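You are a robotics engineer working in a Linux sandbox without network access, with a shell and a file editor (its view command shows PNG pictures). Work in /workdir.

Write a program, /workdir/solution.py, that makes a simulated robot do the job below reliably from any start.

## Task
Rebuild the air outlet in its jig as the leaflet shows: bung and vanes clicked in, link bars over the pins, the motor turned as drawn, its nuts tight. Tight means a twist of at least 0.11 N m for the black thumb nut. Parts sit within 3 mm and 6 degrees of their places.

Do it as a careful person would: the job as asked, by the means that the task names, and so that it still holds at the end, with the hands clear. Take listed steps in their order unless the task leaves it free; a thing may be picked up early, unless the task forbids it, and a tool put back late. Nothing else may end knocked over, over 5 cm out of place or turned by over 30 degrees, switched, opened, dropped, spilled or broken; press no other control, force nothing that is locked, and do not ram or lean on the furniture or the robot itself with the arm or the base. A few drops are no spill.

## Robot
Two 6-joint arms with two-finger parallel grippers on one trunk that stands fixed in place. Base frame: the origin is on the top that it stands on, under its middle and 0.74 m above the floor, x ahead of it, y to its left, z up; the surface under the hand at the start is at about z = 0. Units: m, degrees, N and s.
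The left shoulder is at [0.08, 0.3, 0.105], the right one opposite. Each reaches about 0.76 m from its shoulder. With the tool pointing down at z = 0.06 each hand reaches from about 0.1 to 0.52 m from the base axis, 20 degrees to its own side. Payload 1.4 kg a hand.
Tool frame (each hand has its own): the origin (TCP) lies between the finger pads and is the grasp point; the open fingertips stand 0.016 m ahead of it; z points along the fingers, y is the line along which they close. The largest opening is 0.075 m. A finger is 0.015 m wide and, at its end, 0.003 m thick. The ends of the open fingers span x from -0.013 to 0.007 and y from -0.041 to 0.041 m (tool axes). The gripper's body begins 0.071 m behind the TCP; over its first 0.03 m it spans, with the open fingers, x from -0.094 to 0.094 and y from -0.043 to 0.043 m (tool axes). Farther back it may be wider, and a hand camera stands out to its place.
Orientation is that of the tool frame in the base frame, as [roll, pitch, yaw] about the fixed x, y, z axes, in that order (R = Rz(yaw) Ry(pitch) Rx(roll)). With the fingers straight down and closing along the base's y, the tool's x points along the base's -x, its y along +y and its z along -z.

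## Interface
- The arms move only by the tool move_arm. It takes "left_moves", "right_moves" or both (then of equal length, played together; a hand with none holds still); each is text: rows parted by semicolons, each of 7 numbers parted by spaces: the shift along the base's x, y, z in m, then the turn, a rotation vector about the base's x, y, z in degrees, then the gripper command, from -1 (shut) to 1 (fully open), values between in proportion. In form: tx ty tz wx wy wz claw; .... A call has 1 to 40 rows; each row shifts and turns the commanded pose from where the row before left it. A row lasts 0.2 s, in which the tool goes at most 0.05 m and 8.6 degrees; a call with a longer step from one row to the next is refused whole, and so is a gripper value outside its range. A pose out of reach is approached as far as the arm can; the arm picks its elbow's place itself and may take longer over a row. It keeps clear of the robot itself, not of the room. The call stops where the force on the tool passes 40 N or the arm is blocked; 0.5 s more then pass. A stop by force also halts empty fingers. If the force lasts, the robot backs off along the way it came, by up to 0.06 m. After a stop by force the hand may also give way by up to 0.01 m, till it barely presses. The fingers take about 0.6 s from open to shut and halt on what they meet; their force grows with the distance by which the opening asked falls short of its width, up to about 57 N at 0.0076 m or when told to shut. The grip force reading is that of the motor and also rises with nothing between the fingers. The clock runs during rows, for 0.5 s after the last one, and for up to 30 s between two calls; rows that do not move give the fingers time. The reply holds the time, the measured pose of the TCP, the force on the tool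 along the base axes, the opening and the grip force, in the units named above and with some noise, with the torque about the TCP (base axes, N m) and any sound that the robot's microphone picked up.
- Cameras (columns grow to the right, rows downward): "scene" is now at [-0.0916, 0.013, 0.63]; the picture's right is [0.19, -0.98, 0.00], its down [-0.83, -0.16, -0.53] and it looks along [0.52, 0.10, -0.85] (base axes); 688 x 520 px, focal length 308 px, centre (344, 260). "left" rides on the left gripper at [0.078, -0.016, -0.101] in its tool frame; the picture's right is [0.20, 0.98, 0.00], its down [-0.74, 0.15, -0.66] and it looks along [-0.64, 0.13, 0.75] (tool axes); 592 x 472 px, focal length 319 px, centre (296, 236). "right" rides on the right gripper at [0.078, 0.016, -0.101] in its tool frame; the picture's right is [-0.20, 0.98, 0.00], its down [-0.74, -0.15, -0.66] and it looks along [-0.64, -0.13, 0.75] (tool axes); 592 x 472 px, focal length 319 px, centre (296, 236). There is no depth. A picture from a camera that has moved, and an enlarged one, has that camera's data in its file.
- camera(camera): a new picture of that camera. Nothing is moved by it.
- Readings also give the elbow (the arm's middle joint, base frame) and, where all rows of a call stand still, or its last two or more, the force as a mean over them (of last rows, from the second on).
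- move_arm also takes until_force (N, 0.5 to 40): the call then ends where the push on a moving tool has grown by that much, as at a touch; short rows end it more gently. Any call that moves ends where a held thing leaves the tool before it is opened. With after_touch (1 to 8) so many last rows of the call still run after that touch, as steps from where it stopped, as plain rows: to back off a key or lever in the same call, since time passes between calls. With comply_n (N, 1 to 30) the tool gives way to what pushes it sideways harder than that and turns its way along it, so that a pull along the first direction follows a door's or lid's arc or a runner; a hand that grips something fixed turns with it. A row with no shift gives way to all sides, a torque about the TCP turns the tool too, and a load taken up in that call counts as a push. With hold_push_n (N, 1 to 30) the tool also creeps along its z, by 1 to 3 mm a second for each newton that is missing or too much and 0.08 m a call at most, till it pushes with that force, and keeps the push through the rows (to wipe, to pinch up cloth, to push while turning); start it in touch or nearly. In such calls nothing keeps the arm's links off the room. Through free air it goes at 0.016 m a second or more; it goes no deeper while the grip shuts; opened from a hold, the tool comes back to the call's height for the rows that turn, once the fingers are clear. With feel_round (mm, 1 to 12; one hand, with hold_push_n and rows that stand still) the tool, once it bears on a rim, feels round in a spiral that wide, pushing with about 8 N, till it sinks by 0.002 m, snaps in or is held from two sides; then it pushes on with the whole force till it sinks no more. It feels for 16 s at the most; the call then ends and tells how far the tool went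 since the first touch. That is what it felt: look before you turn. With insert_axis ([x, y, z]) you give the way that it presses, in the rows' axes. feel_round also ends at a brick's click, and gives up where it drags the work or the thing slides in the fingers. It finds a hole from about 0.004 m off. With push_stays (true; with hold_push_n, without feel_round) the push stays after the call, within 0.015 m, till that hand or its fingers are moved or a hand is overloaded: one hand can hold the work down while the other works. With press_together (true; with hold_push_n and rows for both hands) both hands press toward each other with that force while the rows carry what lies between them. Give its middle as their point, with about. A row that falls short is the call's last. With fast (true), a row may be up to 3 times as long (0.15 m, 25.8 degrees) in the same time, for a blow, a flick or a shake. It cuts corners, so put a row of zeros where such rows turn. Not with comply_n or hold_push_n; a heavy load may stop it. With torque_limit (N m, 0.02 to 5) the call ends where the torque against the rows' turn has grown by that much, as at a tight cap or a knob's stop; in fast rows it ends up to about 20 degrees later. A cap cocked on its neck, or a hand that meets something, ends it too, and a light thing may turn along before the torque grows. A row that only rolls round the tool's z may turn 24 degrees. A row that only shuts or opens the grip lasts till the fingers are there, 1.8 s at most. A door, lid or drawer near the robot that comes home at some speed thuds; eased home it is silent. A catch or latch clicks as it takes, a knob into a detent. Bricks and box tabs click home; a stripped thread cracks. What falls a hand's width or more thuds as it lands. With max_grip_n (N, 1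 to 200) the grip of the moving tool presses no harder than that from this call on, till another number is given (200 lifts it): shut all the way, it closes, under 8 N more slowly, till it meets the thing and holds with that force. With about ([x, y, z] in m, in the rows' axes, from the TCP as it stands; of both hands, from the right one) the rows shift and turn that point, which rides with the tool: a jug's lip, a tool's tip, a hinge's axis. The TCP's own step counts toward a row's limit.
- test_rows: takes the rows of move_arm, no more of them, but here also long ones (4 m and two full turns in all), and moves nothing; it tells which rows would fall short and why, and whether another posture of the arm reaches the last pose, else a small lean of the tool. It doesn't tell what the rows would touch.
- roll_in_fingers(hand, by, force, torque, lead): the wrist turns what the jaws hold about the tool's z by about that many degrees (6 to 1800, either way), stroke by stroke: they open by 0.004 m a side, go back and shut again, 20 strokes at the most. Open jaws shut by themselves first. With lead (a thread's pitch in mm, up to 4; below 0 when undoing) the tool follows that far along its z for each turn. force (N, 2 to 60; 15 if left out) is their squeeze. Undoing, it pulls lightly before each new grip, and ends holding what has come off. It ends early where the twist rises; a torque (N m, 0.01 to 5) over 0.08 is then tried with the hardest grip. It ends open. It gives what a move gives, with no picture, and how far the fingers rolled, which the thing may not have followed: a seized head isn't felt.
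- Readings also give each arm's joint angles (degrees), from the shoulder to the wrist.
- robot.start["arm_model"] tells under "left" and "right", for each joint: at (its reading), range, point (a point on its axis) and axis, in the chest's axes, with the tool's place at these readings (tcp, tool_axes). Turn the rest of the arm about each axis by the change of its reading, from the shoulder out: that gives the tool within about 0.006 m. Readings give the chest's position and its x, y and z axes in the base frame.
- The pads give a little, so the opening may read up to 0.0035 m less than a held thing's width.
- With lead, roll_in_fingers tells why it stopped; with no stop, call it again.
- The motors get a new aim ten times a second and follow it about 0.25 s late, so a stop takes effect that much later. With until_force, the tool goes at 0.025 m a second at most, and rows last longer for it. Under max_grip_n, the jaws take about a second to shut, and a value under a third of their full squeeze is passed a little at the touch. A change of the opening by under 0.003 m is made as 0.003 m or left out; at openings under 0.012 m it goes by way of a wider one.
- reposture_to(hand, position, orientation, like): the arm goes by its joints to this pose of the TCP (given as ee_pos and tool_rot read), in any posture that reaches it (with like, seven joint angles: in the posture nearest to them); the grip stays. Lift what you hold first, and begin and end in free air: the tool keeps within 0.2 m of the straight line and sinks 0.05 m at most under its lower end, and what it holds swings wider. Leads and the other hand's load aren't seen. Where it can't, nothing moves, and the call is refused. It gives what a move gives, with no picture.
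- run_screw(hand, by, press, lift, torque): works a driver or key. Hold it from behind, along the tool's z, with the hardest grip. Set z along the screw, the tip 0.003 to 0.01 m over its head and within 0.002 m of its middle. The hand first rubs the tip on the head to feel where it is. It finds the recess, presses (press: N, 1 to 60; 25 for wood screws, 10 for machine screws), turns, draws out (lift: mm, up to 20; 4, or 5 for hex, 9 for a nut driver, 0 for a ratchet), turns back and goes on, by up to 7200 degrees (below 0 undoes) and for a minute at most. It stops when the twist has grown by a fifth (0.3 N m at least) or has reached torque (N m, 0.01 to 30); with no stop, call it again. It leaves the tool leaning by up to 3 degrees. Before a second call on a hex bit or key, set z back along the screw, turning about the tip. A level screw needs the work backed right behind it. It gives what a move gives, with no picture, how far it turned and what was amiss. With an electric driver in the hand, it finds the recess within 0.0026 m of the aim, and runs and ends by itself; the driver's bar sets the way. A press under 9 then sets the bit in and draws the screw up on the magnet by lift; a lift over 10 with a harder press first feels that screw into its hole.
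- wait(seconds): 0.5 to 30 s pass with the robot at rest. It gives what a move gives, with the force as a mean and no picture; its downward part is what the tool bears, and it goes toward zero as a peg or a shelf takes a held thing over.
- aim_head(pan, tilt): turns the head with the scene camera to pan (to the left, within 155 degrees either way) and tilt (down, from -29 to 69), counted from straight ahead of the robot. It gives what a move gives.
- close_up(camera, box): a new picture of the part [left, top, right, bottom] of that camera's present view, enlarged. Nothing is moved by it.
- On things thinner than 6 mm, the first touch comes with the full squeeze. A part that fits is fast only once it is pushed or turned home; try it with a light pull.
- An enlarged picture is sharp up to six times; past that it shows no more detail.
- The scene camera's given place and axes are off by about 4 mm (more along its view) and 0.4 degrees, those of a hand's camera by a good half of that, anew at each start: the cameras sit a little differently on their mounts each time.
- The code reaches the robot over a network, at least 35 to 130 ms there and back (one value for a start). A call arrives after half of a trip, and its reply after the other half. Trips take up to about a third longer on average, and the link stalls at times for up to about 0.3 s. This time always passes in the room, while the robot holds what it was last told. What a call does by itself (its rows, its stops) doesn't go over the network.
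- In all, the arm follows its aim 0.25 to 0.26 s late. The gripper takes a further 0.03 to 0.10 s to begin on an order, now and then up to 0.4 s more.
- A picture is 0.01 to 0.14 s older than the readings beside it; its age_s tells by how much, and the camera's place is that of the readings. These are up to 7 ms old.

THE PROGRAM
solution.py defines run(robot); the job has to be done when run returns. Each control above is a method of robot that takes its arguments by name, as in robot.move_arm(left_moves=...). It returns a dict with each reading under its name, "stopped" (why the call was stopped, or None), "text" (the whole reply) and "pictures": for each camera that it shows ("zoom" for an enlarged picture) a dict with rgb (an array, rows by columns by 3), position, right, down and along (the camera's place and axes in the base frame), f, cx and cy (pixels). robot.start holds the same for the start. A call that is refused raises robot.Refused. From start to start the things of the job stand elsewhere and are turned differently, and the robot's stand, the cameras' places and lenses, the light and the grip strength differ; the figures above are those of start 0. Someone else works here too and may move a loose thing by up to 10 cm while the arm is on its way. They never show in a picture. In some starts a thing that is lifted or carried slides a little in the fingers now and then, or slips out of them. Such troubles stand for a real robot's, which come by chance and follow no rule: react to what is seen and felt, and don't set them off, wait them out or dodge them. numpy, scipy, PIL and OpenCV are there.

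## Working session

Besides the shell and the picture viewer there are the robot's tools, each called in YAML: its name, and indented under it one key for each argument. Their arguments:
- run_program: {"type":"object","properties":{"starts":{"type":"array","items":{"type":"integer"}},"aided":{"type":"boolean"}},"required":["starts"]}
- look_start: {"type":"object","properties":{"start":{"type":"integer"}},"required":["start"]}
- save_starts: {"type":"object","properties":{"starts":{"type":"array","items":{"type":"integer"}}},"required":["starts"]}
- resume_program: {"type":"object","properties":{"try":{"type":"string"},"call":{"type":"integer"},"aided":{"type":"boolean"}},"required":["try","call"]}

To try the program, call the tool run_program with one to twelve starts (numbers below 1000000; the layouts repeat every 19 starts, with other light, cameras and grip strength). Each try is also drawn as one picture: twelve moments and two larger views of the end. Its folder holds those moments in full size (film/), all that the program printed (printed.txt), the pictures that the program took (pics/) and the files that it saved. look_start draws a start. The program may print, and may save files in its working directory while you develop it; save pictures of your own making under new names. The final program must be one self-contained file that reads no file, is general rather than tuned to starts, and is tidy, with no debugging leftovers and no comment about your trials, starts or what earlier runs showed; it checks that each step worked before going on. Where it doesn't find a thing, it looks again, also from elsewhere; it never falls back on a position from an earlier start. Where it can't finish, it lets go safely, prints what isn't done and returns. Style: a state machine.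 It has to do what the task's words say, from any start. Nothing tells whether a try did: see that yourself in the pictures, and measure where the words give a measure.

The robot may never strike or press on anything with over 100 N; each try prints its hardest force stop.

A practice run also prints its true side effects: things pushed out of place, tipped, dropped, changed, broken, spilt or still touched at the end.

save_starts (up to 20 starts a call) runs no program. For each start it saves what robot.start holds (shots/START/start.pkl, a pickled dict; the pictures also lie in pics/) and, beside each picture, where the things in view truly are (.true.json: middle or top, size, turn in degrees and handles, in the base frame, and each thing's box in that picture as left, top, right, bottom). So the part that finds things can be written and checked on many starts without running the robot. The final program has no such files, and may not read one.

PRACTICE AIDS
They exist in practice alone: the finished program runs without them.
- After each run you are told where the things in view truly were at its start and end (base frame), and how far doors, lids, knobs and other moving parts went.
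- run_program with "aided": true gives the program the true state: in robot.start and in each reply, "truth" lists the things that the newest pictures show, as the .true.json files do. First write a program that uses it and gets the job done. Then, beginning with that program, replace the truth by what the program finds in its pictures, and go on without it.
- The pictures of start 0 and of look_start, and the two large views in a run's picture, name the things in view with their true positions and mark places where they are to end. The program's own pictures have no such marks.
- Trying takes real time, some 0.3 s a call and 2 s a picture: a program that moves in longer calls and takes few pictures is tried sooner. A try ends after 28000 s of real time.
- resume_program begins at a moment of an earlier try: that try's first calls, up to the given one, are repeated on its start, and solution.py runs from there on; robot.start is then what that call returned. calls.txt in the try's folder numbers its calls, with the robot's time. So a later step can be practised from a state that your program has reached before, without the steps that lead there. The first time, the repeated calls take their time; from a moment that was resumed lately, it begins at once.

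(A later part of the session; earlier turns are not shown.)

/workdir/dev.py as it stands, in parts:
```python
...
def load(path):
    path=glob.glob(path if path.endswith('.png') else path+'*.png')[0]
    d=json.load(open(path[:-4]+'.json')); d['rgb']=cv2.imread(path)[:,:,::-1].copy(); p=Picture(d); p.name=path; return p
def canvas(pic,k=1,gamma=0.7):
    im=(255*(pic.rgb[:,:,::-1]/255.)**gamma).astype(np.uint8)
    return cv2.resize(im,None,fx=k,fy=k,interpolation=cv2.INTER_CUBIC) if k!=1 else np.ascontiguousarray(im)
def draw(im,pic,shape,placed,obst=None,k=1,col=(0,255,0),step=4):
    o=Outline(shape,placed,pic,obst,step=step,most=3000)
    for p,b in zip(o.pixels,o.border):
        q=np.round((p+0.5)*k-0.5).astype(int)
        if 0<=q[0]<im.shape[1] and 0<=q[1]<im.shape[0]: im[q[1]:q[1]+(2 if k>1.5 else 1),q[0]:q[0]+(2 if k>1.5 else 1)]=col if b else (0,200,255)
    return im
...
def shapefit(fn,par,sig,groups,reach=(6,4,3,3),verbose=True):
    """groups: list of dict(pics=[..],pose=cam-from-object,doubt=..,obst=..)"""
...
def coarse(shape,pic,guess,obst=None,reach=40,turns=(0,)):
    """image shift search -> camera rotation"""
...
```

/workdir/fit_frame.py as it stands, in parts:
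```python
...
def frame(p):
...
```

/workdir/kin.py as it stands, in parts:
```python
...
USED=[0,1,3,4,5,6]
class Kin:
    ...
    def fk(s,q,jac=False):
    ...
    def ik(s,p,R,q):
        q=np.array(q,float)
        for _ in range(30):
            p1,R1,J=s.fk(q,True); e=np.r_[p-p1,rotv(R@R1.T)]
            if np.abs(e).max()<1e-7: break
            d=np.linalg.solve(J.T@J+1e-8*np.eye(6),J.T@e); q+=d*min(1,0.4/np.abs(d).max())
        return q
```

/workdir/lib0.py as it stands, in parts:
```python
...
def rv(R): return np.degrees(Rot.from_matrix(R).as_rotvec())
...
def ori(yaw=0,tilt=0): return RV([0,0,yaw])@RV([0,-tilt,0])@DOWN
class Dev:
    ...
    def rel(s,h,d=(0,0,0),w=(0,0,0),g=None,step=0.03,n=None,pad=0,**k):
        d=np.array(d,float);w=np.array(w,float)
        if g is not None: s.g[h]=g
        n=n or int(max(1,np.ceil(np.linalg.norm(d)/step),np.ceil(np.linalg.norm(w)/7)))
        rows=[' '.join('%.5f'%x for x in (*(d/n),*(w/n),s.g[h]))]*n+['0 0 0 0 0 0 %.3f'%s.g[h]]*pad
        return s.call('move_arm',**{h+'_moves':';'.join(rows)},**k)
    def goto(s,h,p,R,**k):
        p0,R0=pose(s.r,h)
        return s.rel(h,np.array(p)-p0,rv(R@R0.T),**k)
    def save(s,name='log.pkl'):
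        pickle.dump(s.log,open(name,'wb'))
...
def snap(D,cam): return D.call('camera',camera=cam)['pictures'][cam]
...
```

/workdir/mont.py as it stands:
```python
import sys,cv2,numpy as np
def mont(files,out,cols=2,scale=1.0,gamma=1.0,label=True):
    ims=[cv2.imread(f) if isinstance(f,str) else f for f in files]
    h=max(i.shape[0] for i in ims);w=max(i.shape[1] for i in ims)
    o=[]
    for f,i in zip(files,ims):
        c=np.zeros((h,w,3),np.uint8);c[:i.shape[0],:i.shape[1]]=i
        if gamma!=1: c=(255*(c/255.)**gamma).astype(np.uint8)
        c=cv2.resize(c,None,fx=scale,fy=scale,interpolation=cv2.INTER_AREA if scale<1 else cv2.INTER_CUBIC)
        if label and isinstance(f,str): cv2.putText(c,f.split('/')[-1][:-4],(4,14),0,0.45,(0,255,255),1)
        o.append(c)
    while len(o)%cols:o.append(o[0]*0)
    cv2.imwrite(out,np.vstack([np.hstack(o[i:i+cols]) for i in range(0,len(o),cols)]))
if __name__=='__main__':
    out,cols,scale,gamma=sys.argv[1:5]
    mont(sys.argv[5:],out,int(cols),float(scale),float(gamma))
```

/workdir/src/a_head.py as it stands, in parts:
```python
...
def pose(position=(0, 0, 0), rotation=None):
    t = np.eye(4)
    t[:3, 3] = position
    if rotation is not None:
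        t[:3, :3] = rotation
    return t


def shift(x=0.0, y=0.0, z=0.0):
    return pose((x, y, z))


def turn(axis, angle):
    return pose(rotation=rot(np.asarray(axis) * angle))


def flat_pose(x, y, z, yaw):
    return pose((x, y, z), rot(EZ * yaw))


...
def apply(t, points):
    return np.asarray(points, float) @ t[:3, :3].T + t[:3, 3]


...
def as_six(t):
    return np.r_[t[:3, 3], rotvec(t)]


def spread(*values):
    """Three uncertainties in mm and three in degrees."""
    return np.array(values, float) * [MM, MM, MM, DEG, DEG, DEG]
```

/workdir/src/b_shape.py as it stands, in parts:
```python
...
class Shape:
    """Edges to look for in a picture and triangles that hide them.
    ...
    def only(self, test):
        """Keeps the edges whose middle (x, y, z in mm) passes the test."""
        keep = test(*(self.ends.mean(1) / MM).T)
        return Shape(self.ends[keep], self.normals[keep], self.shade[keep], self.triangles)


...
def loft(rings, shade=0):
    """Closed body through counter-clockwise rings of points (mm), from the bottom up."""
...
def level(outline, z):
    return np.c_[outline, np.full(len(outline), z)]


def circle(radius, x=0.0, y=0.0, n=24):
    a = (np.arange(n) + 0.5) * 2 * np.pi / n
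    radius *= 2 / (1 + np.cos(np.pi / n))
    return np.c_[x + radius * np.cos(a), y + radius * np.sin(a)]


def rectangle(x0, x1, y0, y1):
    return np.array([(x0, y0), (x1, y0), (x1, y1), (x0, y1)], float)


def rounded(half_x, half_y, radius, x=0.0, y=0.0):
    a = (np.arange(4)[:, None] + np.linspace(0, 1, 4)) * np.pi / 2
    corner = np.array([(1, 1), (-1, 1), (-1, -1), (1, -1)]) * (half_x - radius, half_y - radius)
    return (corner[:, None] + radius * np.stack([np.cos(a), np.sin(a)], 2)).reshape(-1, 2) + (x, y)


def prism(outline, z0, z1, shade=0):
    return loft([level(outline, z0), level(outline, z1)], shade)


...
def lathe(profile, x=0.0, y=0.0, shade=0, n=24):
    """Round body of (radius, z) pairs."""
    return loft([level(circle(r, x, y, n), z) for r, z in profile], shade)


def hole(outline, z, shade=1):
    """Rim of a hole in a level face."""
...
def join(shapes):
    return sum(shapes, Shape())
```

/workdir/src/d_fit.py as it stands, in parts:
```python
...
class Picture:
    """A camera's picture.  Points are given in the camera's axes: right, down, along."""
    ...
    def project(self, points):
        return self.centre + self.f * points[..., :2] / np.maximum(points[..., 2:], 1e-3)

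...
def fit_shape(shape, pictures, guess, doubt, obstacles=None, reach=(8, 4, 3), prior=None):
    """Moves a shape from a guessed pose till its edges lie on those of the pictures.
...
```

View /workdir/tmp/a.png

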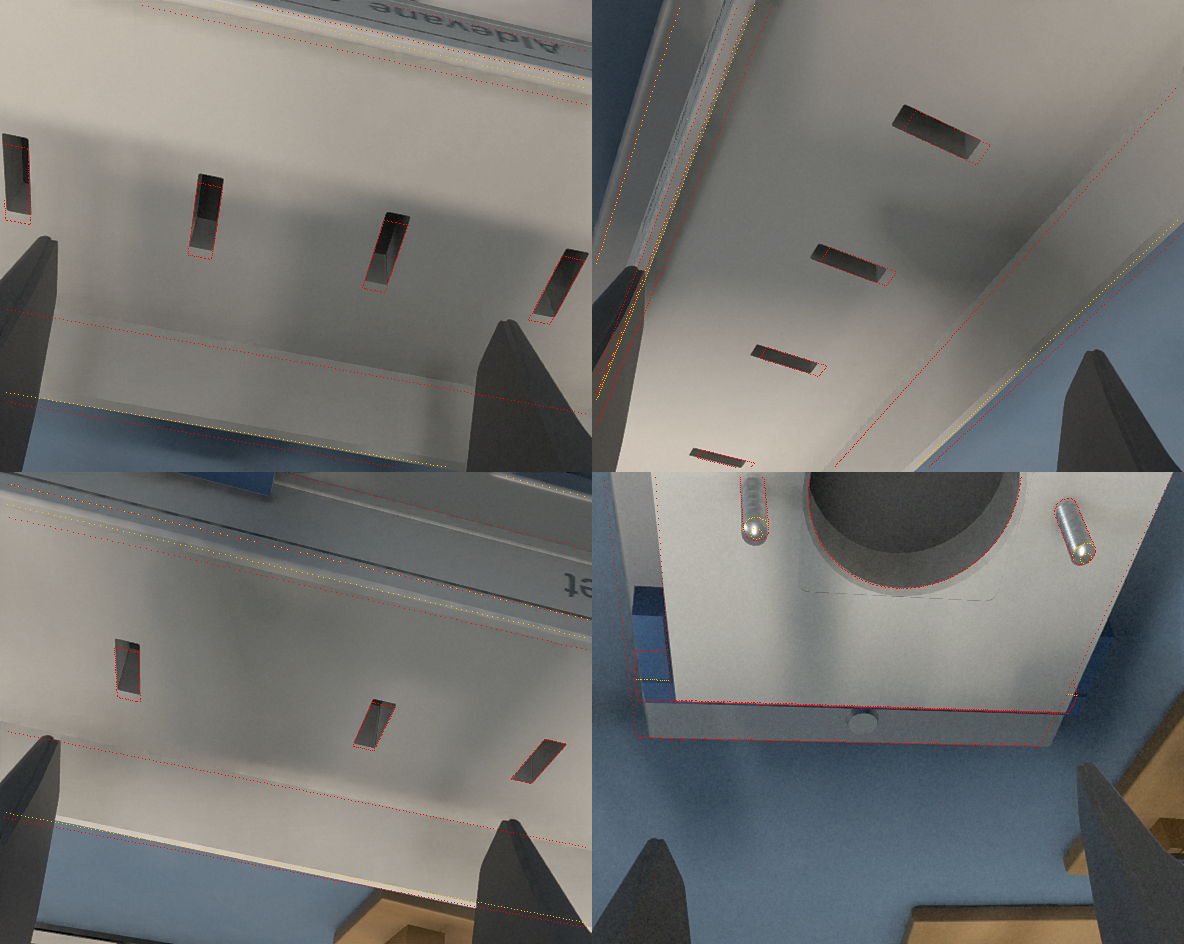

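```bash
cd /workdir; python3 - <<'EOF'
from dev import *
R='runs/005_start0/pics/%03d'
for i in (4,10,16,22,53,59,65,71,112,115):
    a,b=load(R%i),load(R%(i+1))
    k=b.f/a.f
    M=np.array([[k,0,b.centre[0]-k*a.centre[0]],[0,k,b.centre[1]-k*a.centre[1]]])
    w=cv2.warpAffine(a.rgb,M,tuple(map(int,b.size)),flags=cv2.INTER_CUBIC)
    A=w.mean(2).astype(np.float32);B=cv2.GaussianBlur(b.rgb.mean(2).astype(np.float32),(0,0),1.5)
    cc,W=cv2.findTransformECC(A[:240],B[:240],np.eye(2,3,dtype=np.float32),cv2.MOTION_TRANSLATION)
    print(i,round(k,3),W[:,2],as_six(inv(a.pose)@b.pose)/spread(1,1,1,1,1,1),json.load(open(a.name[:-4]+'.json'))['age_s'],json.load(open(b.name[:-4]+'.json')).get('age_s'))
L=pickle.load(open('runs/005_start0/log.pkl','rb'))
def tool(r,h): return pose(r[h+'_ee_pos'],Rotation.from_euler('xyz',r[h+'_tool_rot'],degrees=True).as_matrix())
for i,(n,k,r) in enumerate(L):
    if n=='camera' and i%3==0: print(k['camera'],as_six(inv(tool(L[i-1][2],k['camera']))@Picture(r['pictures'][k['camera']]).pose)/spread(1,1,1,1,1,1), list(r.keys()))
EOF
```

```text
4 2.497 [ 4.66 -9.93] [-0.45  0.07  0.85 -0.33 -0.15 -0.15] 0.032 0.042
10 2.497 [ -9.21 -12.72] [ 0.75  0.3   1.18 -0.38  0.09  0.2 ] 0.035 0.045
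16 2.497 [10.75 -9.95] [-1.36 -0.14  0.97 -0.27 -0.11 -0.33] 0.038 0.038
22 2.497 [-1.08 -3.62] [ 0.39  0.2   0.25 -0.13 -0.02  0.1 ] 0.03 0.04
53 2.497 [-5.08 -8.12] [ 0.73  0.36  1.08 -0.31  0.11  0.12] 0.027 0.037
59 2.497 [ 9.15 -7.46] [-1.    0.25  0.76 -0.28 -0.05 -0.28] 0.02 0.021
65 2.497 [-13.36   4.56] [ 1.25  0.   -0.26  0.11  0.11  0.28] 0.045 0.022
71 2.497 [-1.52 -8.54] [ 0.42 -0.02  1.02 -0.27  0.07  0.01] 0.038 0.038
112 2.95 [ 0.12 -0.24] [ 0.  0.  0. -0.  0. -0.] 0.037 0.014
115 2.95 [-0.01 -0.32] [ 0.09  0.05 -0.09  0.    0.   -0.  ] 0.031 0.041
left [  75.68  -14.06 -100.1   -35.28  -28.19   74.96] ['stopped', 'text', 'taken', 'pictures', 'real']
left [ 75.73 -17.09 -99.95 -35.1  -28.56  74.41] ['stopped', 'text', 'taken', 'pictures', 'real']
left [  77.18  -18.26 -100.88  -34.47  -28.75   74.17] ['stopped', 'text', 'taken', 'pictures', 'real']
right [ 77.43  16.39 -98.42 -30.29 -36.52  96.85] ['stopped', 'text', 'taken', 'pictures', 'real']
right [ 77.24  15.33 -98.86 -30.08 -36.69  96.61] ['stopped', 'text', 'taken', 'pictures', 'real']
right [ 77.95  15.61 -99.39 -30.12 -36.58  96.69] ['stopped', 'text', 'taken', 'pictures', 'real']
right [  78.17   15.55 -100.13  -29.56  -36.08   96.86] ['stopped', 'text', 'taken', 'pictures', 'real']
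```

```bash
cd /workdir; cat >> dev.py <<'EOF'
def robust(sh,p,T,doubt,reach=60,turns=(-4,-2,0,2,4),scales=(0.94,1,1.06),obst=None):
    best=None
    for s in scales:
        G=T.copy(); G[:3,3]*=s
        G=coarse(sh,p,G,obst,reach=reach,turns=turns)
        f=fit_shape(sh,[p],G,doubt,obst,reach=(14,10,6,4,3))
        if best is None or f.support>best.support: best=f
    return best
def crop(im,pic,T,half=130,k=1,P=(0,0,0)):
    c=((pic.project(apply(T,np.array(P)*MM))+.5)*k).astype(int); im=cv2.copyMakeBorder(im,400,400,400,400,0); c+=400
    return im[c[1]-half:c[1]+half,c[0]-half:c[0]+half]
EOF
cat > fit_parts.py <<'EOF'
from dev import *
UP=turn(EX,90*DEG)
def vane(p):
    o=np.array([(p['x%d'%i],p['z%d'%i]) for i in range(12)])
    s=prism(o,-p['t'],p['t']).at(UP)
    s+=prism(rounded(p['cx'],p['cy'],p['cr'],p['cx0']),0,p['cz'])
    s+=lathe([(p['pr'],p['z3']),(p['pr'],p['pz1']),(p['pr2'],p['pz'])],p['px'],n=12)
    s+=lathe([(p['br'],p['bz']),(p['br'],p['z3'])],p['px'],n=12)
    s+=box(-p['hx']+p['cx0'],p['hx']+p['cx0'],-p['hy'],p['hy'],-p['hz'],0)
    return s
vp={}
for i,(x,z) in enumerate([(13,2.5),(25,3.5),(28,8),(28,40),(10,40),(6.5,52),(-4,56),(-19,52),(-27,40),(-28,29),(-22,10),(-12,2.5)]): vp['x%d'%i]=x;vp['z%d'%i]=z
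vp.update(t=1.5,cx=13,cy=6,cr=3,cx0=0,cz=2.5,pr=2,pz1=53,pr2=0.8,pz=55.5,px=23,br=3.5,bz=37,hx=13.5,hy=7.5,hz=12)
def bar(p):
    s=box(-p['w'],p['w'],-65,65,0,p['h'])
    for k in (-1.5,-.5,.5,1.5): s+=hole(rounded(p['hx'],p['hy'],p['hr'],0,k*p['pitch']),p['h'])
    return s
bp=dict(w=6,h=8,hx=2.5,hy=3,hr=2,pitch=38)
def motor(p):
    s=lathe([(p['r'],0),(p['r'],p['h']-.5),(p['r']-.5,p['h'])],n=36)
    for k in(-1,1):
        s+=box(*sorted((k*p['r']*.92,k*33)),-p['ew'],p['ew'],p['e0'],p['e1'])+hole(rounded(p['hx'],p['hy'],p['hr'],k*p['hd']),p['e1'],0.5)
    s+=box(-p['pw'],p['pw'],-p['py'],-p['r']*.85,p['p0'],p['p1'])
    return s
mp=dict(r=17.3,h=22,ew=6,e0=8,e1=10,hx=2.7,hy=3.3,hr=2.3,hd=27,pw=7.5,py=24,p0=10,p1=20)
def bung(p): return lathe([(p['r0'],0),(p['r1'],p['z0']),(p['r1'],p['z1'])])+lathe([(11,p['z1']),(11,p['z2'])])+lathe([(p['r2'],p['z2']),(p['r2'],25.3),(p['r2']-.7,26)])
gp=dict(r0=6,r1=6.7,z0=1.5,z1=10,z2=13,r2=8)
def nut(p): return lathe([(p['r'],0),(p['r'],p['z'])])+lathe([(p['R']-p['c'],p['z']),(p['R'],p['z']+p['c']),(p['R'],23-p['c']),(p['R']-p['c'],23)])
up=dict(r=5,z=11,R=9,c=0.5)
if __name__=='__main__':
    R='runs/005_start0/pics/%03d'
    D=spread(15,15,15,4,4,4)
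    ims=[]
    def do(fn,par,sig,items,half=150,P=(0,0,0),k=1.3):
        gs=[]
        for p,T,*rest in items:
            f=robust(fn(par),p,inv(p.pose)@T,D,reach=rest[0] if rest else 70); gs.append(dict(pics=[p],pose=f.pose,doubt=D))
        par=shapefit(fn,par,sig,gs,reach=(12,10,8,6,4,3,3))
        for g in gs:
            p=g['pics'][0]; ims.append(crop(draw(canvas(p,k,.55),p,fn(par),g['pose'],step=3,k=k,col=(0,0,255)),p,g['pose'],200,k,P))
        return par,gs
    q=load('runs/002_start12/pics/009')
    out={}
    out['v']=do(vane,vp,{'*':2,'x3':.01,'x9':.01,'cr':.3,'t':.3,'z0':.3,'z11':.3},[(load(R%23),flat_pose(.464,.162,.02,-5*DEG)),(load(R%35),flat_pose(.475,.282,.02,-5*DEG)),(load(R%29),flat_pose(.475,.282,.02,-5*DEG),40),(q,flat_pose(.446,.1266,.022,5*DEG),20),(q,flat_pose(.453,.0466,.022,5*DEG),20)],P=(0,0,25))
    out['b']=do(bar,bp,{'*':1},[(load(R%41),flat_pose(.384,.477,.017,-22*DEG)),(load(R%47),flat_pose(.384,.477,.017,-22*DEG))])
    MT=flat_pose(.371,-.34,.008,76*DEG)@shift(0,.0035,0)
    out['m']=do(motor,mp,{'*':2,'h':.2},[(load(R%i),MT) for i in (72,78,84)],P=(0,0,10))
    out['g']=do(bung,gp,{'*':1},[(load(R%90),flat_pose(.521,-.312,0,0))],k=2,P=(0,0,13))
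    NT=flat_pose(.236,-.189,.009,-10*DEG)@turn(EY,-90*DEG)@shift(0,0,-.0115)
    out['n']=do(nut,up,{'*':1,'R':.1},[(load(R%i),NT) for i in (96,102,108)],k=2,P=(0,0,12))
    mont(ims,'tmp/a.png',4,0.95)
    pickle.dump(out,open('tmp/parts.pkl','wb'))
EOF
python3 fit_parts.py; python3 - <<'EOF'
from fit_frame import *
groups,par=pickle.load(open('tmp/fg4.pkl','rb'))
par.update(z=21.3,s0=165,s4=-3,sx=0,sl=8.5,pitch=38,mx=0,w0=36,w1=40.4,w2=43.4,ry0=-141,ry1=-138,str=2,std=27,mr=18,bx=-13,lx=-40,lz=25)
def slots(p): return frame(p).only(lambda x,y,z:((abs(z-p['z'])<0.01)&((abs(x)<10)&(y>-130)&(y<180)|((y>190)&(y<220)))))
def core(p): return frame(p).only(lambda x,y,z:((abs(z-p['z'])<0.01)&(((abs(x)<22)&(y>-130)&(y<220))|(y<-200)))|((abs(y)>226)&(abs(x)<40))|((y<-150)&(y>-200)&(abs(x)<35)&(z>20))|((z>38.9)&(x>42.5)))
gs=[]
for i,g in enumerate(groups):
    for p in g['pics']:
        T=inv(p.pose)@g['pics'][0].pose@g['pose']
        if i<3: T=fit_shape(slots(par),[p],coarse(slots(par),p,T,reach=14),spread(9,9,9,2,2,2),reach=(10,8,6,4)).pose
        gs.append(dict(pics=[p],pose=T,doubt=spread(5,5,5,2,2,2)))
gs=gs[:12]+[dict(pics=groups[-1]['pics'],pose=groups[-1]['pose'],doubt=spread(5,5,5,.3,.3,.3))]
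def core2(p): return core(p)+Shape(box(-43,43,-225,-142,5,p['z']).only(lambda x,y,z:(abs(x)>42)&(z>20)).ends,box(-43,43,-225,-142,5,p['z']).only(lambda x,y,z:(abs(x)>42)&(z>20)).normals,[0,0])
par=shapefit(core2,par,{'*':0,'z':.1},gs,reach=(8,6,4,3,3))
sig={'*':0,**{k:1 for k in 'z s0 s4 sx sl sw pitch br bx by mr mx my str stz std py jy0 jy1 jz w2'.split()}}
par=shapefit(core2,par,sig,gs,reach=(5,4,3,3))
for g in gs: g['doubt']=spread(.01,.01,.01,.01,.01,.01); g.pop('prior')
par=shapefit(frame,par,{'*':0,**{k:1 for k in 'w0 w1 wy lx lz ry0 ry1 rz px jx'.split()}},gs,reach=(4,3,3))
for g in gs: print(as_six(g['pics'][0].pose@g['pose'])/spread(1,1,1,1,1,1))
EOF
```

```text
rms 0.29 inl 0.68 x0=12.93(1.99) z0=2.72(0.20) x1=25.71(0.57) z1=2.96(0.33) x2=27.81(0.34) z2=8.05(1.02) x3=28.00(0.01) z3=40.78(0.37) x4=10.19(0.24) z4=40.73(0.37) x5=6.32(0.28) z5=53.01(0.46) x6=-3.54(0.28) z6=57.16(0.47) x7=-17.78(0.22) z7=53.14(0.47) x8=-26.05(0.28) z8=40.64(0.57) x9=-28.00(0.01) z9=30.49(0.49) x10=-22.31(0.25) z10=12.10(0.31) x11=-8.49(0.53) z11=2.79(0.20) t=1.65(0.03) cx=13.88(0.13) cy=5.96(0.09) cr=2.88(0.22) cx0=3.66(0.30) cz=0.01(0.11) pr=1.82(0.05) pz1=52.03(0.52) pr2=0.20(0.27) pz=54.71(0.55) px=22.17(0.14) br=3.43(0.10) bz=40.69(0.41) hx=13.89(0.08) hy=8.08(0.08) hz=12.02(0.17)
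rms 0.12 inl 0.8 w=6.08(0.07) h=8.00(0.29) hx=2.66(0.12) hy=2.69(0.13) hr=1.97(0.39) pitch=38.05(0.12)
rms 0.51 inl 0.67 r=17.43(0.04) h=20.88(0.12) ew=6.11(0.03) e0=11.35(0.14) e1=11.35(0.11) hx=2.62(0.12) hy=2.63(0.11) hr=1.99(0.39) hd=27.00(0.09) pw=7.88(0.09) py=23.38(0.10) p0=11.25(0.19) p1=20.39(0.15)
rms 0.3 inl 0.67 r0=5.57(0.29) r1=6.87(0.20) z0=2.08(0.57) z1=10.58(0.20) z2=13.67(0.14) r2=8.04(0.07)
rms 0.45 inl 0.69 r=5.30(0.07) z=12.11(0.09) R=9.03(0.06) c=0.05(0.06)
rms 0.42 inl 0.7 z=21.21(0.03)
rms 0.39 inl 0.73 z=20.90(0.07) s0=164.86(0.10) pitch=37.98(0.03) s4=-3.06(0.10) sx=0.09(0.13) sl=8.49(0.04) sw=2.50(0.02) br=7.14(0.10) bx=-13.04(0.20) by=203.33(0.15) mr=17.75(0.03) mx=-0.41(0.05) my=-177.58(0.07) str=1.96(0.03) stz=35.29(0.13) std=26.80(0.04) w2=43.03(0.16) py=252.87(0.06) jy0=226.41(0.05) jy1=232.37(0.04) jz=13.89(0.05)
rms 0.49 inl 0.6 w0=32.04(0.03) w1=39.88(0.03) wy=-139.94(0.17) lx=-40.17(0.03) lz=25.40(0.03) ry0=-139.40(0.09) ry1=-136.78(0.08) rz=32.96(0.06) px=52.41(0.02) jx=50.34(0.06)
[318.49  61.79  -2.34   2.62   3.08   1.59]
[317.96  61.95  -2.13   2.8    3.16   1.71]
[318.46  69.26  -5.96   2.76   3.48   2.11]
[318.07  69.29  -5.97   2.71   3.48   2.06]
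[322.87  65.37  -4.1    2.43   1.58   2.07]
[322.13  65.8   -4.5    2.58   1.92   2.12]
[317.11  47.28 -11.44  -1.32   0.99   0.8 ]
[318.39  46.81 -14.74  -2.     0.36   0.67]
[319.53  52.4  -12.58  -1.54   1.68   0.14]
[322.39  52.8  -18.55  -2.87   0.95  -0.61]
[316.31  43.29 -10.63  -1.72   1.71   0.34]
[316.01  42.46 -11.36  -1.96   1.92   0.3 ]
[323.01 -89.05   3.88  -0.04  -0.19   0.53]
```

View /workdir/tmp/a.png

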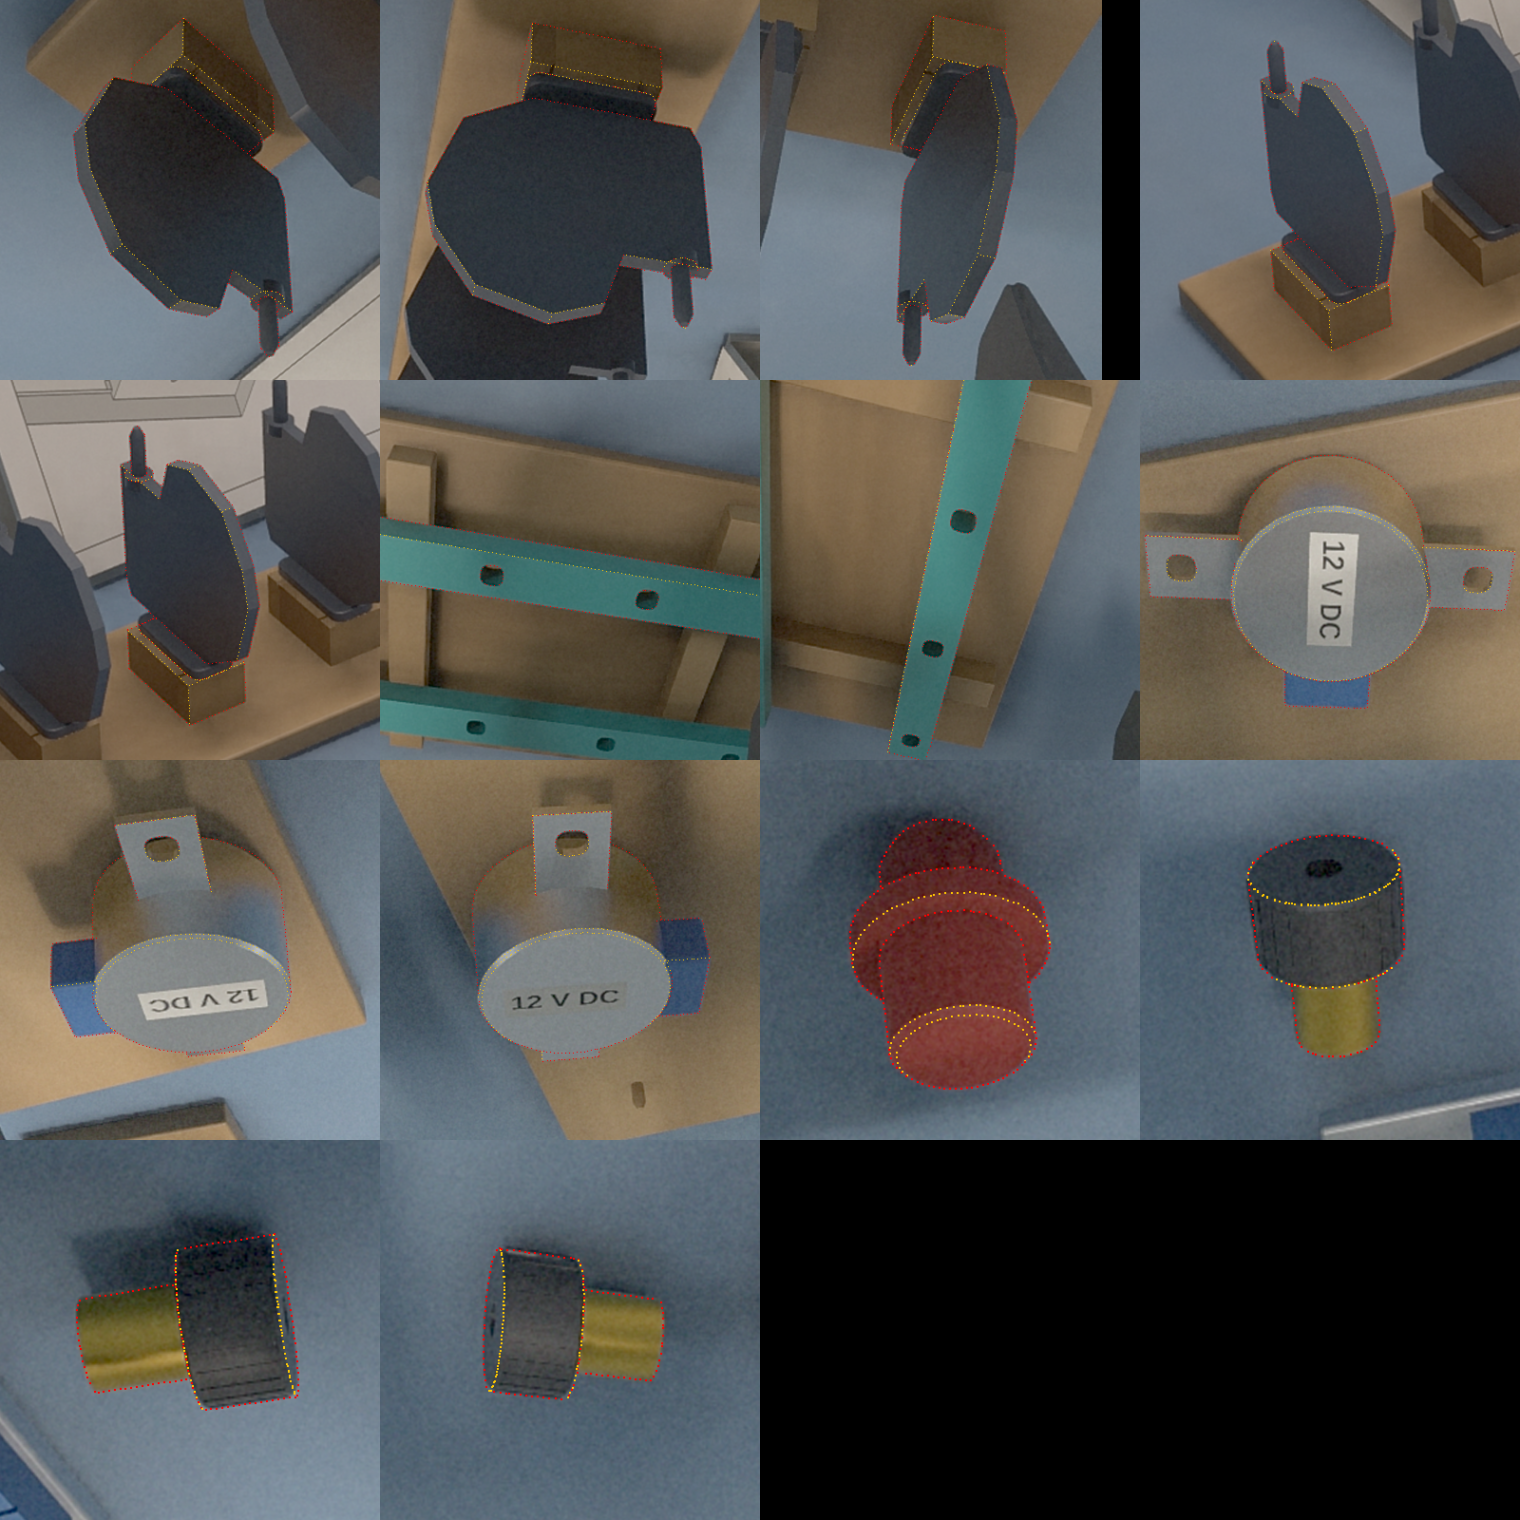

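```bash
cd /workdir
cat lib0.py > solution.py; sed -n '3,200p' kin.py >> solution.py; cat >> solution.py <<'EOF'
def run(robot):
    D=Dev(robot); h='right'; K=Kin(robot.start,h)
    pc,Rc=pose(D.r,h); st={'p':pc,'R':Rc}
    def cmd(p,R,pad=3):
        r=D.rel(h,p-st['p'],rv(R@st['R'].T),pad=pad); st['p'],st['R']=p,R; r['cmd']=(p,R); return r
    cmd(pc+[0,0,0.03],Rc)
    for P,tilt in (((0.335,-0.16,0.085),15),):
        cmd(np.array(P)+[0,0,0.05],ori(0,tilt)); cmd(np.array(P),ori(0,tilt))
        q0=K.ik(st['p'],st['R'],np.radians(np.array(D.r[h+'_joint angles'])[USED]))
        for j,a in enumerate([1.8,1.8,2.4,4,3,3]):
            for s in list(np.arange(1,5))+list(np.arange(3,-5,-1))+list(np.arange(-3,1)):
                q=q0.copy(); q[j]+=np.radians(a*s/4); r=cmd(*K.fk(q)); r['joint']=j; snap(D,h)
    D.save()
EOF
```

```text
(no output)
```

run_program:
  starts: [3]

```text
start 3: the program ran to its end; ended at 151 s after 195 calls; force stops 0; side effects: none; picture: runs/006_start3/film.png
truly, at the start (base frame, m): link bar middle [0.211, 0.393, 0.021], turned -68.0 degrees; link bar middle [0.258, 0.412, 0.021], turned -68.0 degrees; swing motor middle [0.46, -0.383, 0.011], turned 118.0 degrees; air vane middle [0.434, 0.252, 0.042], turned -83.0 degrees; air vane middle [0.439, 0.212, 0.042], turned -83.0 degrees; air vane middle [0.443, 0.172, 0.042], turned -83.0 degrees; air vane middle [0.448, 0.132, 0.042], turned -83.0 degrees; air vane middle [0.439, -0.135, 0.042], turned -90.0 degrees; air vane middle [0.439, -0.175, 0.042], turned -90.0 degrees; air vane middle [0.439, -0.215, 0.042], turned -90.0 degrees; air vane middle [0.439, -0.255, 0.042], turned -90.0 degrees; black thumb nut middle [0.506, -0.269, 0.009], turned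 -146.0 degrees; black thumb nut middle [0.149, -0.205, 0.009], turned -110.0 degrees; drain bung middle [0.401, -0.055, 0.013], turned -26.0 degrees; motor board middle [0.343, -0.37, 0.01], turned -90.0 degrees; vane board middle [0.443, -0.195, 0.01], turned -90.0 degrees
truly, at the end (base frame, m): link bar middle [0.211, 0.393, 0.021], turned -68.0 degrees; link bar middle [0.258, 0.412, 0.021], turned -68.0 degrees; swing motor middle [0.46, -0.383, 0.011], turned 118.0 degrees; air vane middle [0.434, 0.252, 0.042], turned -83.0 degrees; air vane middle [0.439, 0.212, 0.042], turned -83.0 degrees; air vane middle [0.443, 0.172, 0.042], turned -83.0 degrees; air vane middle [0.448, 0.132, 0.042], turned -83.0 degrees; air vane middle [0.439, -0.135, 0.042], turned -90.0 degrees; air vane middle [0.439, -0.175, 0.042], turned -90.0 degrees; air vane middle [0.439, -0.215, 0.042], turned -90.0 degrees; black thumb nut middle [0.506, -0.269, 0.009], turned -146.0 degrees; black thumb nut middle [0.149, -0.205, 0.009], turned -110.0 degrees; drain bung middle [0.401, -0.055, 0.013], turned -26.0 degrees; vane board middle [0.443, -0.195, 0.01], turned -90.0 degrees; vane board middle [0.445, 0.192, 0.01], turned -83.0 degrees; outlet frame middle [0.318, 0.005, 0.022], turned -90.0 degrees
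```

```bash
cd /workdir; cat > src/c_models.py <<'EOF'

# ---------------------------------------------------------------- the parts (in mm)
# The frame's axes: origin on the table under its middle, x toward its back wall,
# y toward the drain hole, z up.

DECK = 21.0
SLOTS = (165, 127, 89, 51, -3, -41, -79, -117)
DRAIN = (-13.0, 203.0)
WELL = (0.0, -178.0)
STUDS = (27.0, -27.0)

FRAME_BODY = join([
    box(-43, 43, -225, 225, 5, DECK),
    loft([level(rectangle(32, 43, -140, 225), DECK), level(rectangle(40, 43, -140, 225), 39)]),
    box(-43, -40, -140, 225, DECK, 25),
    box(-40, 34, -140, -137, DECK, 33),
    box(-52.7, 52.7, -253, 253, 0, 5),
    box(-50.4, 50.4, 226.4, 232.4, 5, 14),
    box(-50.4, 50.4, -232.4, -226.4, 5, 14)])
SLOT_RIMS = [hole(rectangle(-8.5, 8.5, y - 2.5, y + 2.5), DECK) for y in SLOTS]
DRAIN_RIM = hole(circle(7.15, *DRAIN), DECK - 0.5)
WELL_RIM = hole(circle(17.75, *WELL, n=36), DECK - 0.5)
STUD_PINS = [lathe([(2, DECK), (2, 34), (1, 35.2)], x, WELL[1], n=12) for x in STUDS]
FRAME_LINES = join([
    FRAME_BODY.only(lambda x, y, z: (abs(y) > 224) & (abs(x) < 30) & (z > 3) & (abs(y) != 226.4)),
    Shape(*(getattr(FRAME_BODY.only(lambda x, y, z: (z > 38) & (x > 42.5)), k)
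            for k in ("ends", "normals", "shade"))),
    box(-43, 43, -225, -142, 5, DECK).only(lambda x, y, z: (abs(x) > 42) & (z > 20))])
EOF
python3 - <<'EOF'
from dev import *
from kin import Kin,USED
L=pickle.load(open(glob.glob('runs/006*/log.pkl')[0],'rb'))
h='right';K=Kin(L[0][2],h)
sh=FRAME_LINES+join(SLOT_RIMS+STUD_PINS)+WELL_RIM+DRAIN_RIM
def tool(r,h): return pose(r[h+'_ee_pos'],Rotation.from_euler('xyz',r[h+'_tool_rot'],degrees=True).as_matrix())
F=shift(.318,.005,0); W=None; out=[]
for i,(n,k,r) in enumerate(L):
    if 'joint' not in r: continue
    p=Picture(L[i+1][2]['pictures'][h])
    if W is None:
        f=robust(sh,p,inv(p.pose)@F,spread(9,9,9,4,4,4),reach=40); cv2.imwrite('tmp/a.png',draw(canvas(p,2),p,sh,f.pose,k=2)); M=inv(tool(r,h))@p.pose
    else: f=fit_shape(sh,[p],inv(p.pose)@W,spread(9,9,9,4,4,4),reach=(10,6,3,3))
    W=p.pose@f.pose
    q=np.radians(np.array(r[h+'_joint angles'])[USED]); T=tool(r,h); q=K.ik(T[:3,3],T[:3,:3],q); qc=K.ik(*r['cmd'],q)
    Tv=F@inv(f.pose)@inv(M); qv=K.ik(Tv[:3,3],Tv[:3,:3],q)
    tau=K.fk(q,True)[2].T@np.r_[r[h+'_mean force'],r[h+'_wrist_torque']]
    out.append((r['joint'],qc,q,qv,tau,f.support,(Tv[:3,3]-T[:3,3])*1e3))
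for j in range(6):
    o=[x for x in out if x[0]==j]; q0=o[-1][1][j]
    print('joint',j,'support',np.round(np.mean([x[5] for x in o]),2),'mean cmd-q',np.degrees(np.mean([x[1]-x[2] for x in o],0)))
    print(' cmd  ',np.degrees([x[1][j]-q0 for x in o])); print(' cmd-q',np.degrees([x[1][j]-x[2][j] for x in o])); print(' vis-q',np.degrees([x[3][j]-x[2][j] for x in o])); print(' tau  ',np.array([x[4][j] for x in o]))
    print(' range of vis-read tcp',np.ptp([x[6] for x in o],axis=0),np.mean([x[6] for x in o],axis=0))
pickle.dump(out,open('tmp/sweep.pkl','wb'))
EOF
```

```text
joint 0 support 0.98 mean cmd-q [ 0.06 -0.36  0.37 -1.03  0.65  0.43]
 cmd   [ 0.45  0.9   1.35  1.8   1.35  0.9   0.45  0.   -0.45 -0.9  -1.35 -1.8  -1.35 -0.9  -0.45  0.  ]
 cmd-q [ 0.33  0.46  0.44  0.49  0.12 -0.05 -0.38 -0.44 -0.43 -0.42 -0.36 -0.27  0.07  0.39  0.51  0.51]
 vis-q [1.03 1.05 1.04 1.08 1.16 1.42 1.44 1.44 1.41 1.4  1.39 1.34 1.26 1.11 1.07 1.03]
 tau   [-0.17 -0.23 -0.17 -0.16 -0.05  0.21  0.27  0.24  0.25  0.14  0.17  0.22  0.01 -0.09 -0.2  -0.25]
 range of vis-read tcp [1.22 2.09 0.51] [-0.8   3.93  2.39]
joint 1 support 0.97 mean cmd-q [ 0.36 -0.32  0.17 -0.66  0.57  0.4 ]
 cmd   [ 0.45  0.9   1.35  1.8   1.35  0.9   0.45 -0.   -0.45 -0.9  -1.35 -1.8  -1.35 -0.9  -0.45  0.  ]
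 cmd-q [ 0.1   0.55  0.95  1.03  0.51  0.19 -0.32 -0.71 -1.16 -1.53 -1.57 -1.53 -1.1  -0.65 -0.18  0.21]
 vis-q [-1.53 -1.52 -1.53 -1.53 -1.61 -1.43 -1.47 -1.39 -1.4  -1.37 -1.35 -1.43 -1.46 -1.46 -1.39 -1.41]
 tau   [-0.08 -0.13 -0.29 -0.2  -0.1  -0.17 -0.11 -0.06 -0.1   0.11 -0.05  0.04 -0.11 -0.02 -0.13 -0.05]
 range of vis-read tcp [0.29 0.42 0.47] [-0.31  3.21  2.43]
joint 2 support 0.98 mean cmd-q [ 0.24  0.18 -0.13 -0.57  0.53  0.37]
 cmd   [ 0.6  1.2  1.8  2.4  1.8  1.2  0.6  0.  -0.6 -1.2 -1.8 -2.4 -1.8 -1.2 -0.6  0. ]
 cmd-q [ 0.66  0.84  0.8   0.92  0.33 -0.21 -0.73 -1.15 -1.29 -1.2  -1.   -1.08 -0.54  0.1   0.65  0.83]
 vis-q [1.   1.02 1.05 1.19 1.16 1.22 1.32 1.26 1.2  1.12 1.12 1.2  1.04 1.06 1.04 1.06]
 tau   [-0.57 -0.66 -0.61 -0.58 -0.07  0.65  1.    1.05  0.8   1.1   1.22  1.12  0.42  0.03 -0.29 -0.76]
 range of vis-read tcp [0.48 0.8  0.72] [-0.41  3.34  2.37]
joint 3 support 0.97 mean cmd-q [ 0.17  0.17  0.56 -0.    0.49  0.33]
 cmd   [ 1.  2.  3.  4.  3.  2.  1. -0. -1. -2. -3. -4. -3. -2. -1.  0.]
 cmd-q [ 0.51  1.33  1.28  1.17  0.18 -0.79 -1.28 -1.04 -1.47 -1.17 -0.94 -1.16 -0.1   0.87  1.14  1.48]
 vis-q [-0.93 -1.18 -1.15 -1.1  -1.05 -1.09 -1.04 -1.08 -1.06 -1.04 -1.01 -1.15 -0.97 -1.1  -1.15 -1.17]
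 tau   [-0.39 -0.45 -0.3  -0.32 -0.16 -0.17 -0.14 -0.27  0.09 -0.12 -0.08  0.   -0.18 -0.22 -0.22 -0.47]
 range of vis-read tcp [0.88 0.7  0.72] [-0.42  3.69  2.58]
joint 4 support 0.97 mean cmd-q [ 0.13  0.14  0.28  0.97 -0.08  0.31]
 cmd   [ 0.75  1.5   2.25  3.    2.25  1.5   0.75  0.   -0.75 -1.5  -2.25 -3.   -2.25 -1.5  -0.75  0.  ]
 cmd-q [ 1.06  0.93  1.    0.98  0.37 -0.28 -0.99 -0.94 -1.02 -1.23 -1.08 -1.26 -0.48  0.07  0.68  0.98]
 vis-q [2.   2.02 2.1  2.02 2.18 2.27 2.29 2.34 2.34 2.28 2.29 2.24 2.31 2.12 1.98 1.98]
 tau   [ 0.   -0.02 -0.03 -0.08 -0.02  0.02  0.03  0.13  0.12  0.12  0.17  0.06  0.03  0.05  0.02 -0.04]
 range of vis-read tcp [1.   1.43 0.49] [-0.32  3.67  2.75]
joint 5 support 0.97 mean cmd-q [0.12 0.11 0.18 0.84 0.65 0.09]
 cmd   [ 0.75  1.5   2.25  3.    2.25  1.5   0.75 -0.   -0.75 -1.5  -2.25 -3.   -2.25 -1.5  -0.75  0.  ]
 cmd-q [ 0.72  0.89  0.98  1.1   0.38 -0.33 -0.68 -0.85 -0.77 -0.98 -0.68 -0.83 -0.02  0.64  1.    0.81]
 vis-q [4.75 4.75 4.73 4.78 4.83 4.84 4.96 4.91 4.84 4.83 4.84 4.79 4.82 4.74 4.7  4.67]
 tau   [-0.03 -0.05 -0.02 -0.05 -0.05  0.01  0.06  0.05  0.07  0.07  0.08  0.03  0.04 -0.02 -0.08 -0.05]
 range of vis-read tcp [0.72 0.98 0.52] [-0.54  4.1   2.61]
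```

```bash
cd /workdir
cat lib0.py > solution.py; sed -n '3,200p' kin.py >> solution.py; cat >> solution.py <<'EOF'
def run(robot):
    D=Dev(robot)
    for h,P,tilt in (('right',(0.22,-0.15,0.12),0),('right',(0.55,-0.4,0.14),25),('left',(0.33,0.1,0.12),15)):
        K=Kin(robot.start,h)
        if 'st' not in dir() or st['h']!=h:
            pc,Rc=pose(D.r,h); st={'p':pc,'R':Rc,'h':h}
        def cmd(p,R,pad=1,**k):
            r=D.rel(h,p-st['p'],rv(R@st['R'].T),pad=pad,**k); st['p'],st['R']=p,R; r['cmd']=(p,R); r['h']=h; return r
        cmd(st['p']+[0,0,0.03],st['R'])
        cmd(np.array(P),ori(0,tilt))
        q0=K.ik(st['p'],st['R'],np.radians(np.array(D.r[h+'_joint angles'])[USED]))
        sg=np.array([1,-1,1,1,1,1])
        for s in [-4,2.2]+list(2.2+0.08*np.arange(1,13))+[-1.8]+list(-1.8-0.08*np.arange(1,13)):
            r=cmd(*K.fk(q0+sg*np.radians(s))); r['set']=P
    h='left'
    def show(t):
        r=D.r; print(t,r['stopped'],np.array(r[h+'_ee_pos'])*1e3,r[h+'_tool_rot'],r[h+'_ft_force'],r['time_s'])
    D.rel(h,g=-1); D.goto(h,(0.2,0.1,0.08),ori(0,0),pad=2); show('above')
    r=D.rel(h,(0,0,-0.09),step=0.005,until_force=6); show('touch'); print(r['text'].split('chest')[-1][50:])
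    D.rel(h,pad=2); show('zero')
    D.rel(h,(0,0,-0.005),pad=2); show('down5')
    D.rel(h,(0,0,-0.005),pad=2); show('down5')
    D.rel(h,(0,0,-0.005),pad=2); show('down5')
    D.rel(h,(0,0,0.015),pad=2); show('up15')
    D.rel(h,(0,0,0.01),pad=2); show('up10')
    r=D.rel(h,pad=15,hold_push_n=10); show('push'); print(r['text'].split('chest')[-1][50:])
    D.rel(h,pad=2); show('zero')
    D.rel(h,(0,0,0.01),pad=2); show('up10')
    D.rel(h,(0,0,0.01),pad=2); show('up10')
    D.save()
EOF
```

```text
(no output)
```

run_program:
  starts: [22]

```text
start 22: the program ran to its end; ended at 118 s after 100 calls; force stops 0; side effects: none; picture: runs/007_start22/film.png
truly, at the start (base frame, m): swing motor middle [0.46, -0.383, 0.011], turned 118.0 degrees; air vane middle [0.434, 0.252, 0.042], turned -83.0 degrees; air vane middle [0.439, 0.212, 0.042], turned -83.0 degrees; air vane middle [0.443, 0.172, 0.042], turned -83.0 degrees; air vane middle [0.448, 0.132, 0.042], turned -83.0 degrees; air vane middle [0.439, -0.135, 0.042], turned -90.0 degrees; air vane middle [0.439, -0.175, 0.042], turned -90.0 degrees; air vane middle [0.439, -0.215, 0.042], turned -90.0 degrees; air vane middle [0.439, -0.255, 0.042], turned -90.0 degrees; black thumb nut middle [0.506, -0.269, 0.009], turned -146.0 degrees; black thumb nut middle [0.149, -0.205, 0.009], turned -110.0 degrees; drain bung middle [0.401, -0.055, 0.013], turned -26.0 degrees; motor board middle [0.343, -0.37, 0.01], turned -90.0 degrees; vane board middle [0.443, -0.195, 0.01], turned -90.0 degrees; vane board middle [0.445, 0.192, 0.01], turned -83.0 degrees; link board middle [0.235, 0.403, 0.009], turned -68.0 degrees
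truly, at the end (base frame, m): link bar middle [0.211, 0.393, 0.021], turned -68.0 degrees; link bar middle [0.258, 0.412, 0.021], turned -68.0 degrees; swing motor middle [0.46, -0.383, 0.011], turned 118.0 degrees; air vane middle [0.434, 0.252, 0.042], turned -83.0 degrees; air vane middle [0.439, 0.212, 0.042], turned -83.0 degrees; air vane middle [0.443, 0.172, 0.042], turned -83.0 degrees; air vane middle [0.448, 0.132, 0.042], turned -83.0 degrees; air vane middle [0.439, -0.135, 0.042], turned -90.0 degrees; air vane middle [0.439, -0.175, 0.042], turned -90.0 degrees; air vane middle [0.439, -0.215, 0.042], turned -90.0 degrees; air vane middle [0.439, -0.255, 0.042], turned -90.0 degrees; black thumb nut middle [0.506, -0.269, 0.009], turned -146.0 degrees; black thumb nut middle [0.149, -0.205, 0.009], turned -110.0 degrees; drain bung middle [0.401, -0.055, 0.013], turned -26.0 degrees; outlet frame middle [0.318, 0.005, 0.022], turned -90.0 degrees; motor board middle [0.343, -0.37, 0.01], turned -90.0 degrees
above None [216.5  91.1  79.5] [-179.0, 1.7, 179.4] [2.1, -2.1, -0.2] 99.0
touch stopped in row 17 (left hand): the force on the tool changed by as much as was asked; the commanded pose now lies on the row's line, as far along as the tool got [210.   97.6  16.4] [-179.2, 1.6, 179.5] [0.0, 0.7, 2.9] 103.0
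0, 1.0]]
stopped in row 17 (left hand): the force on the tool changed by as much as was asked; the commanded pose now lies on the row's line, as far along as the tool got
zero None [210.   97.6  16.4] [-179.2, 1.6, 179.5] [-0.8, 1.1, 1.0] 104.2
down5 None [209.8  97.4  16.3] [-179.2, 1.6, 179.4] [1.0, 0.0, 2.9] 105.4
down5 None [210.2  97.5  16.2] [-179.2, 1.6, 179.5] [1.1, -0.1, 7.8] 106.6
down5 None [210.4  97.5  16.1] [-179.2, 1.6, 179.5] [0.6, 0.6, 13.6] 107.8
up15 None [210.2  97.7  16.3] [-179.2, 1.6, 179.5] [0.2, 1.4, 3.7] 109.0
up10 None [208.1 100.   18.4] [-179.8, 1.0, 179.5] [-1.3, 0.0, -1.8] 110.2
push None [211.3  96.6  16.1] [-179.0, 1.7, 179.5] [1.1, -0.1, 11.8] 114.0
001, 0.0, 1.0]]
zero None [211.2  96.6  16.1] [-179.0, 1.7, 179.5] [-0.2, 0.8, 10.5] 115.2
up10 None [211.3  96.8  16.3] [-179.0, 1.7, 179.6] [-1.3, 1.4, 3.4] 116.4
up10 None [209.5  98.7  18.1] [-179.5, 1.2, 179.6] [-1.1, 0.9, -1.7] 117.7
```

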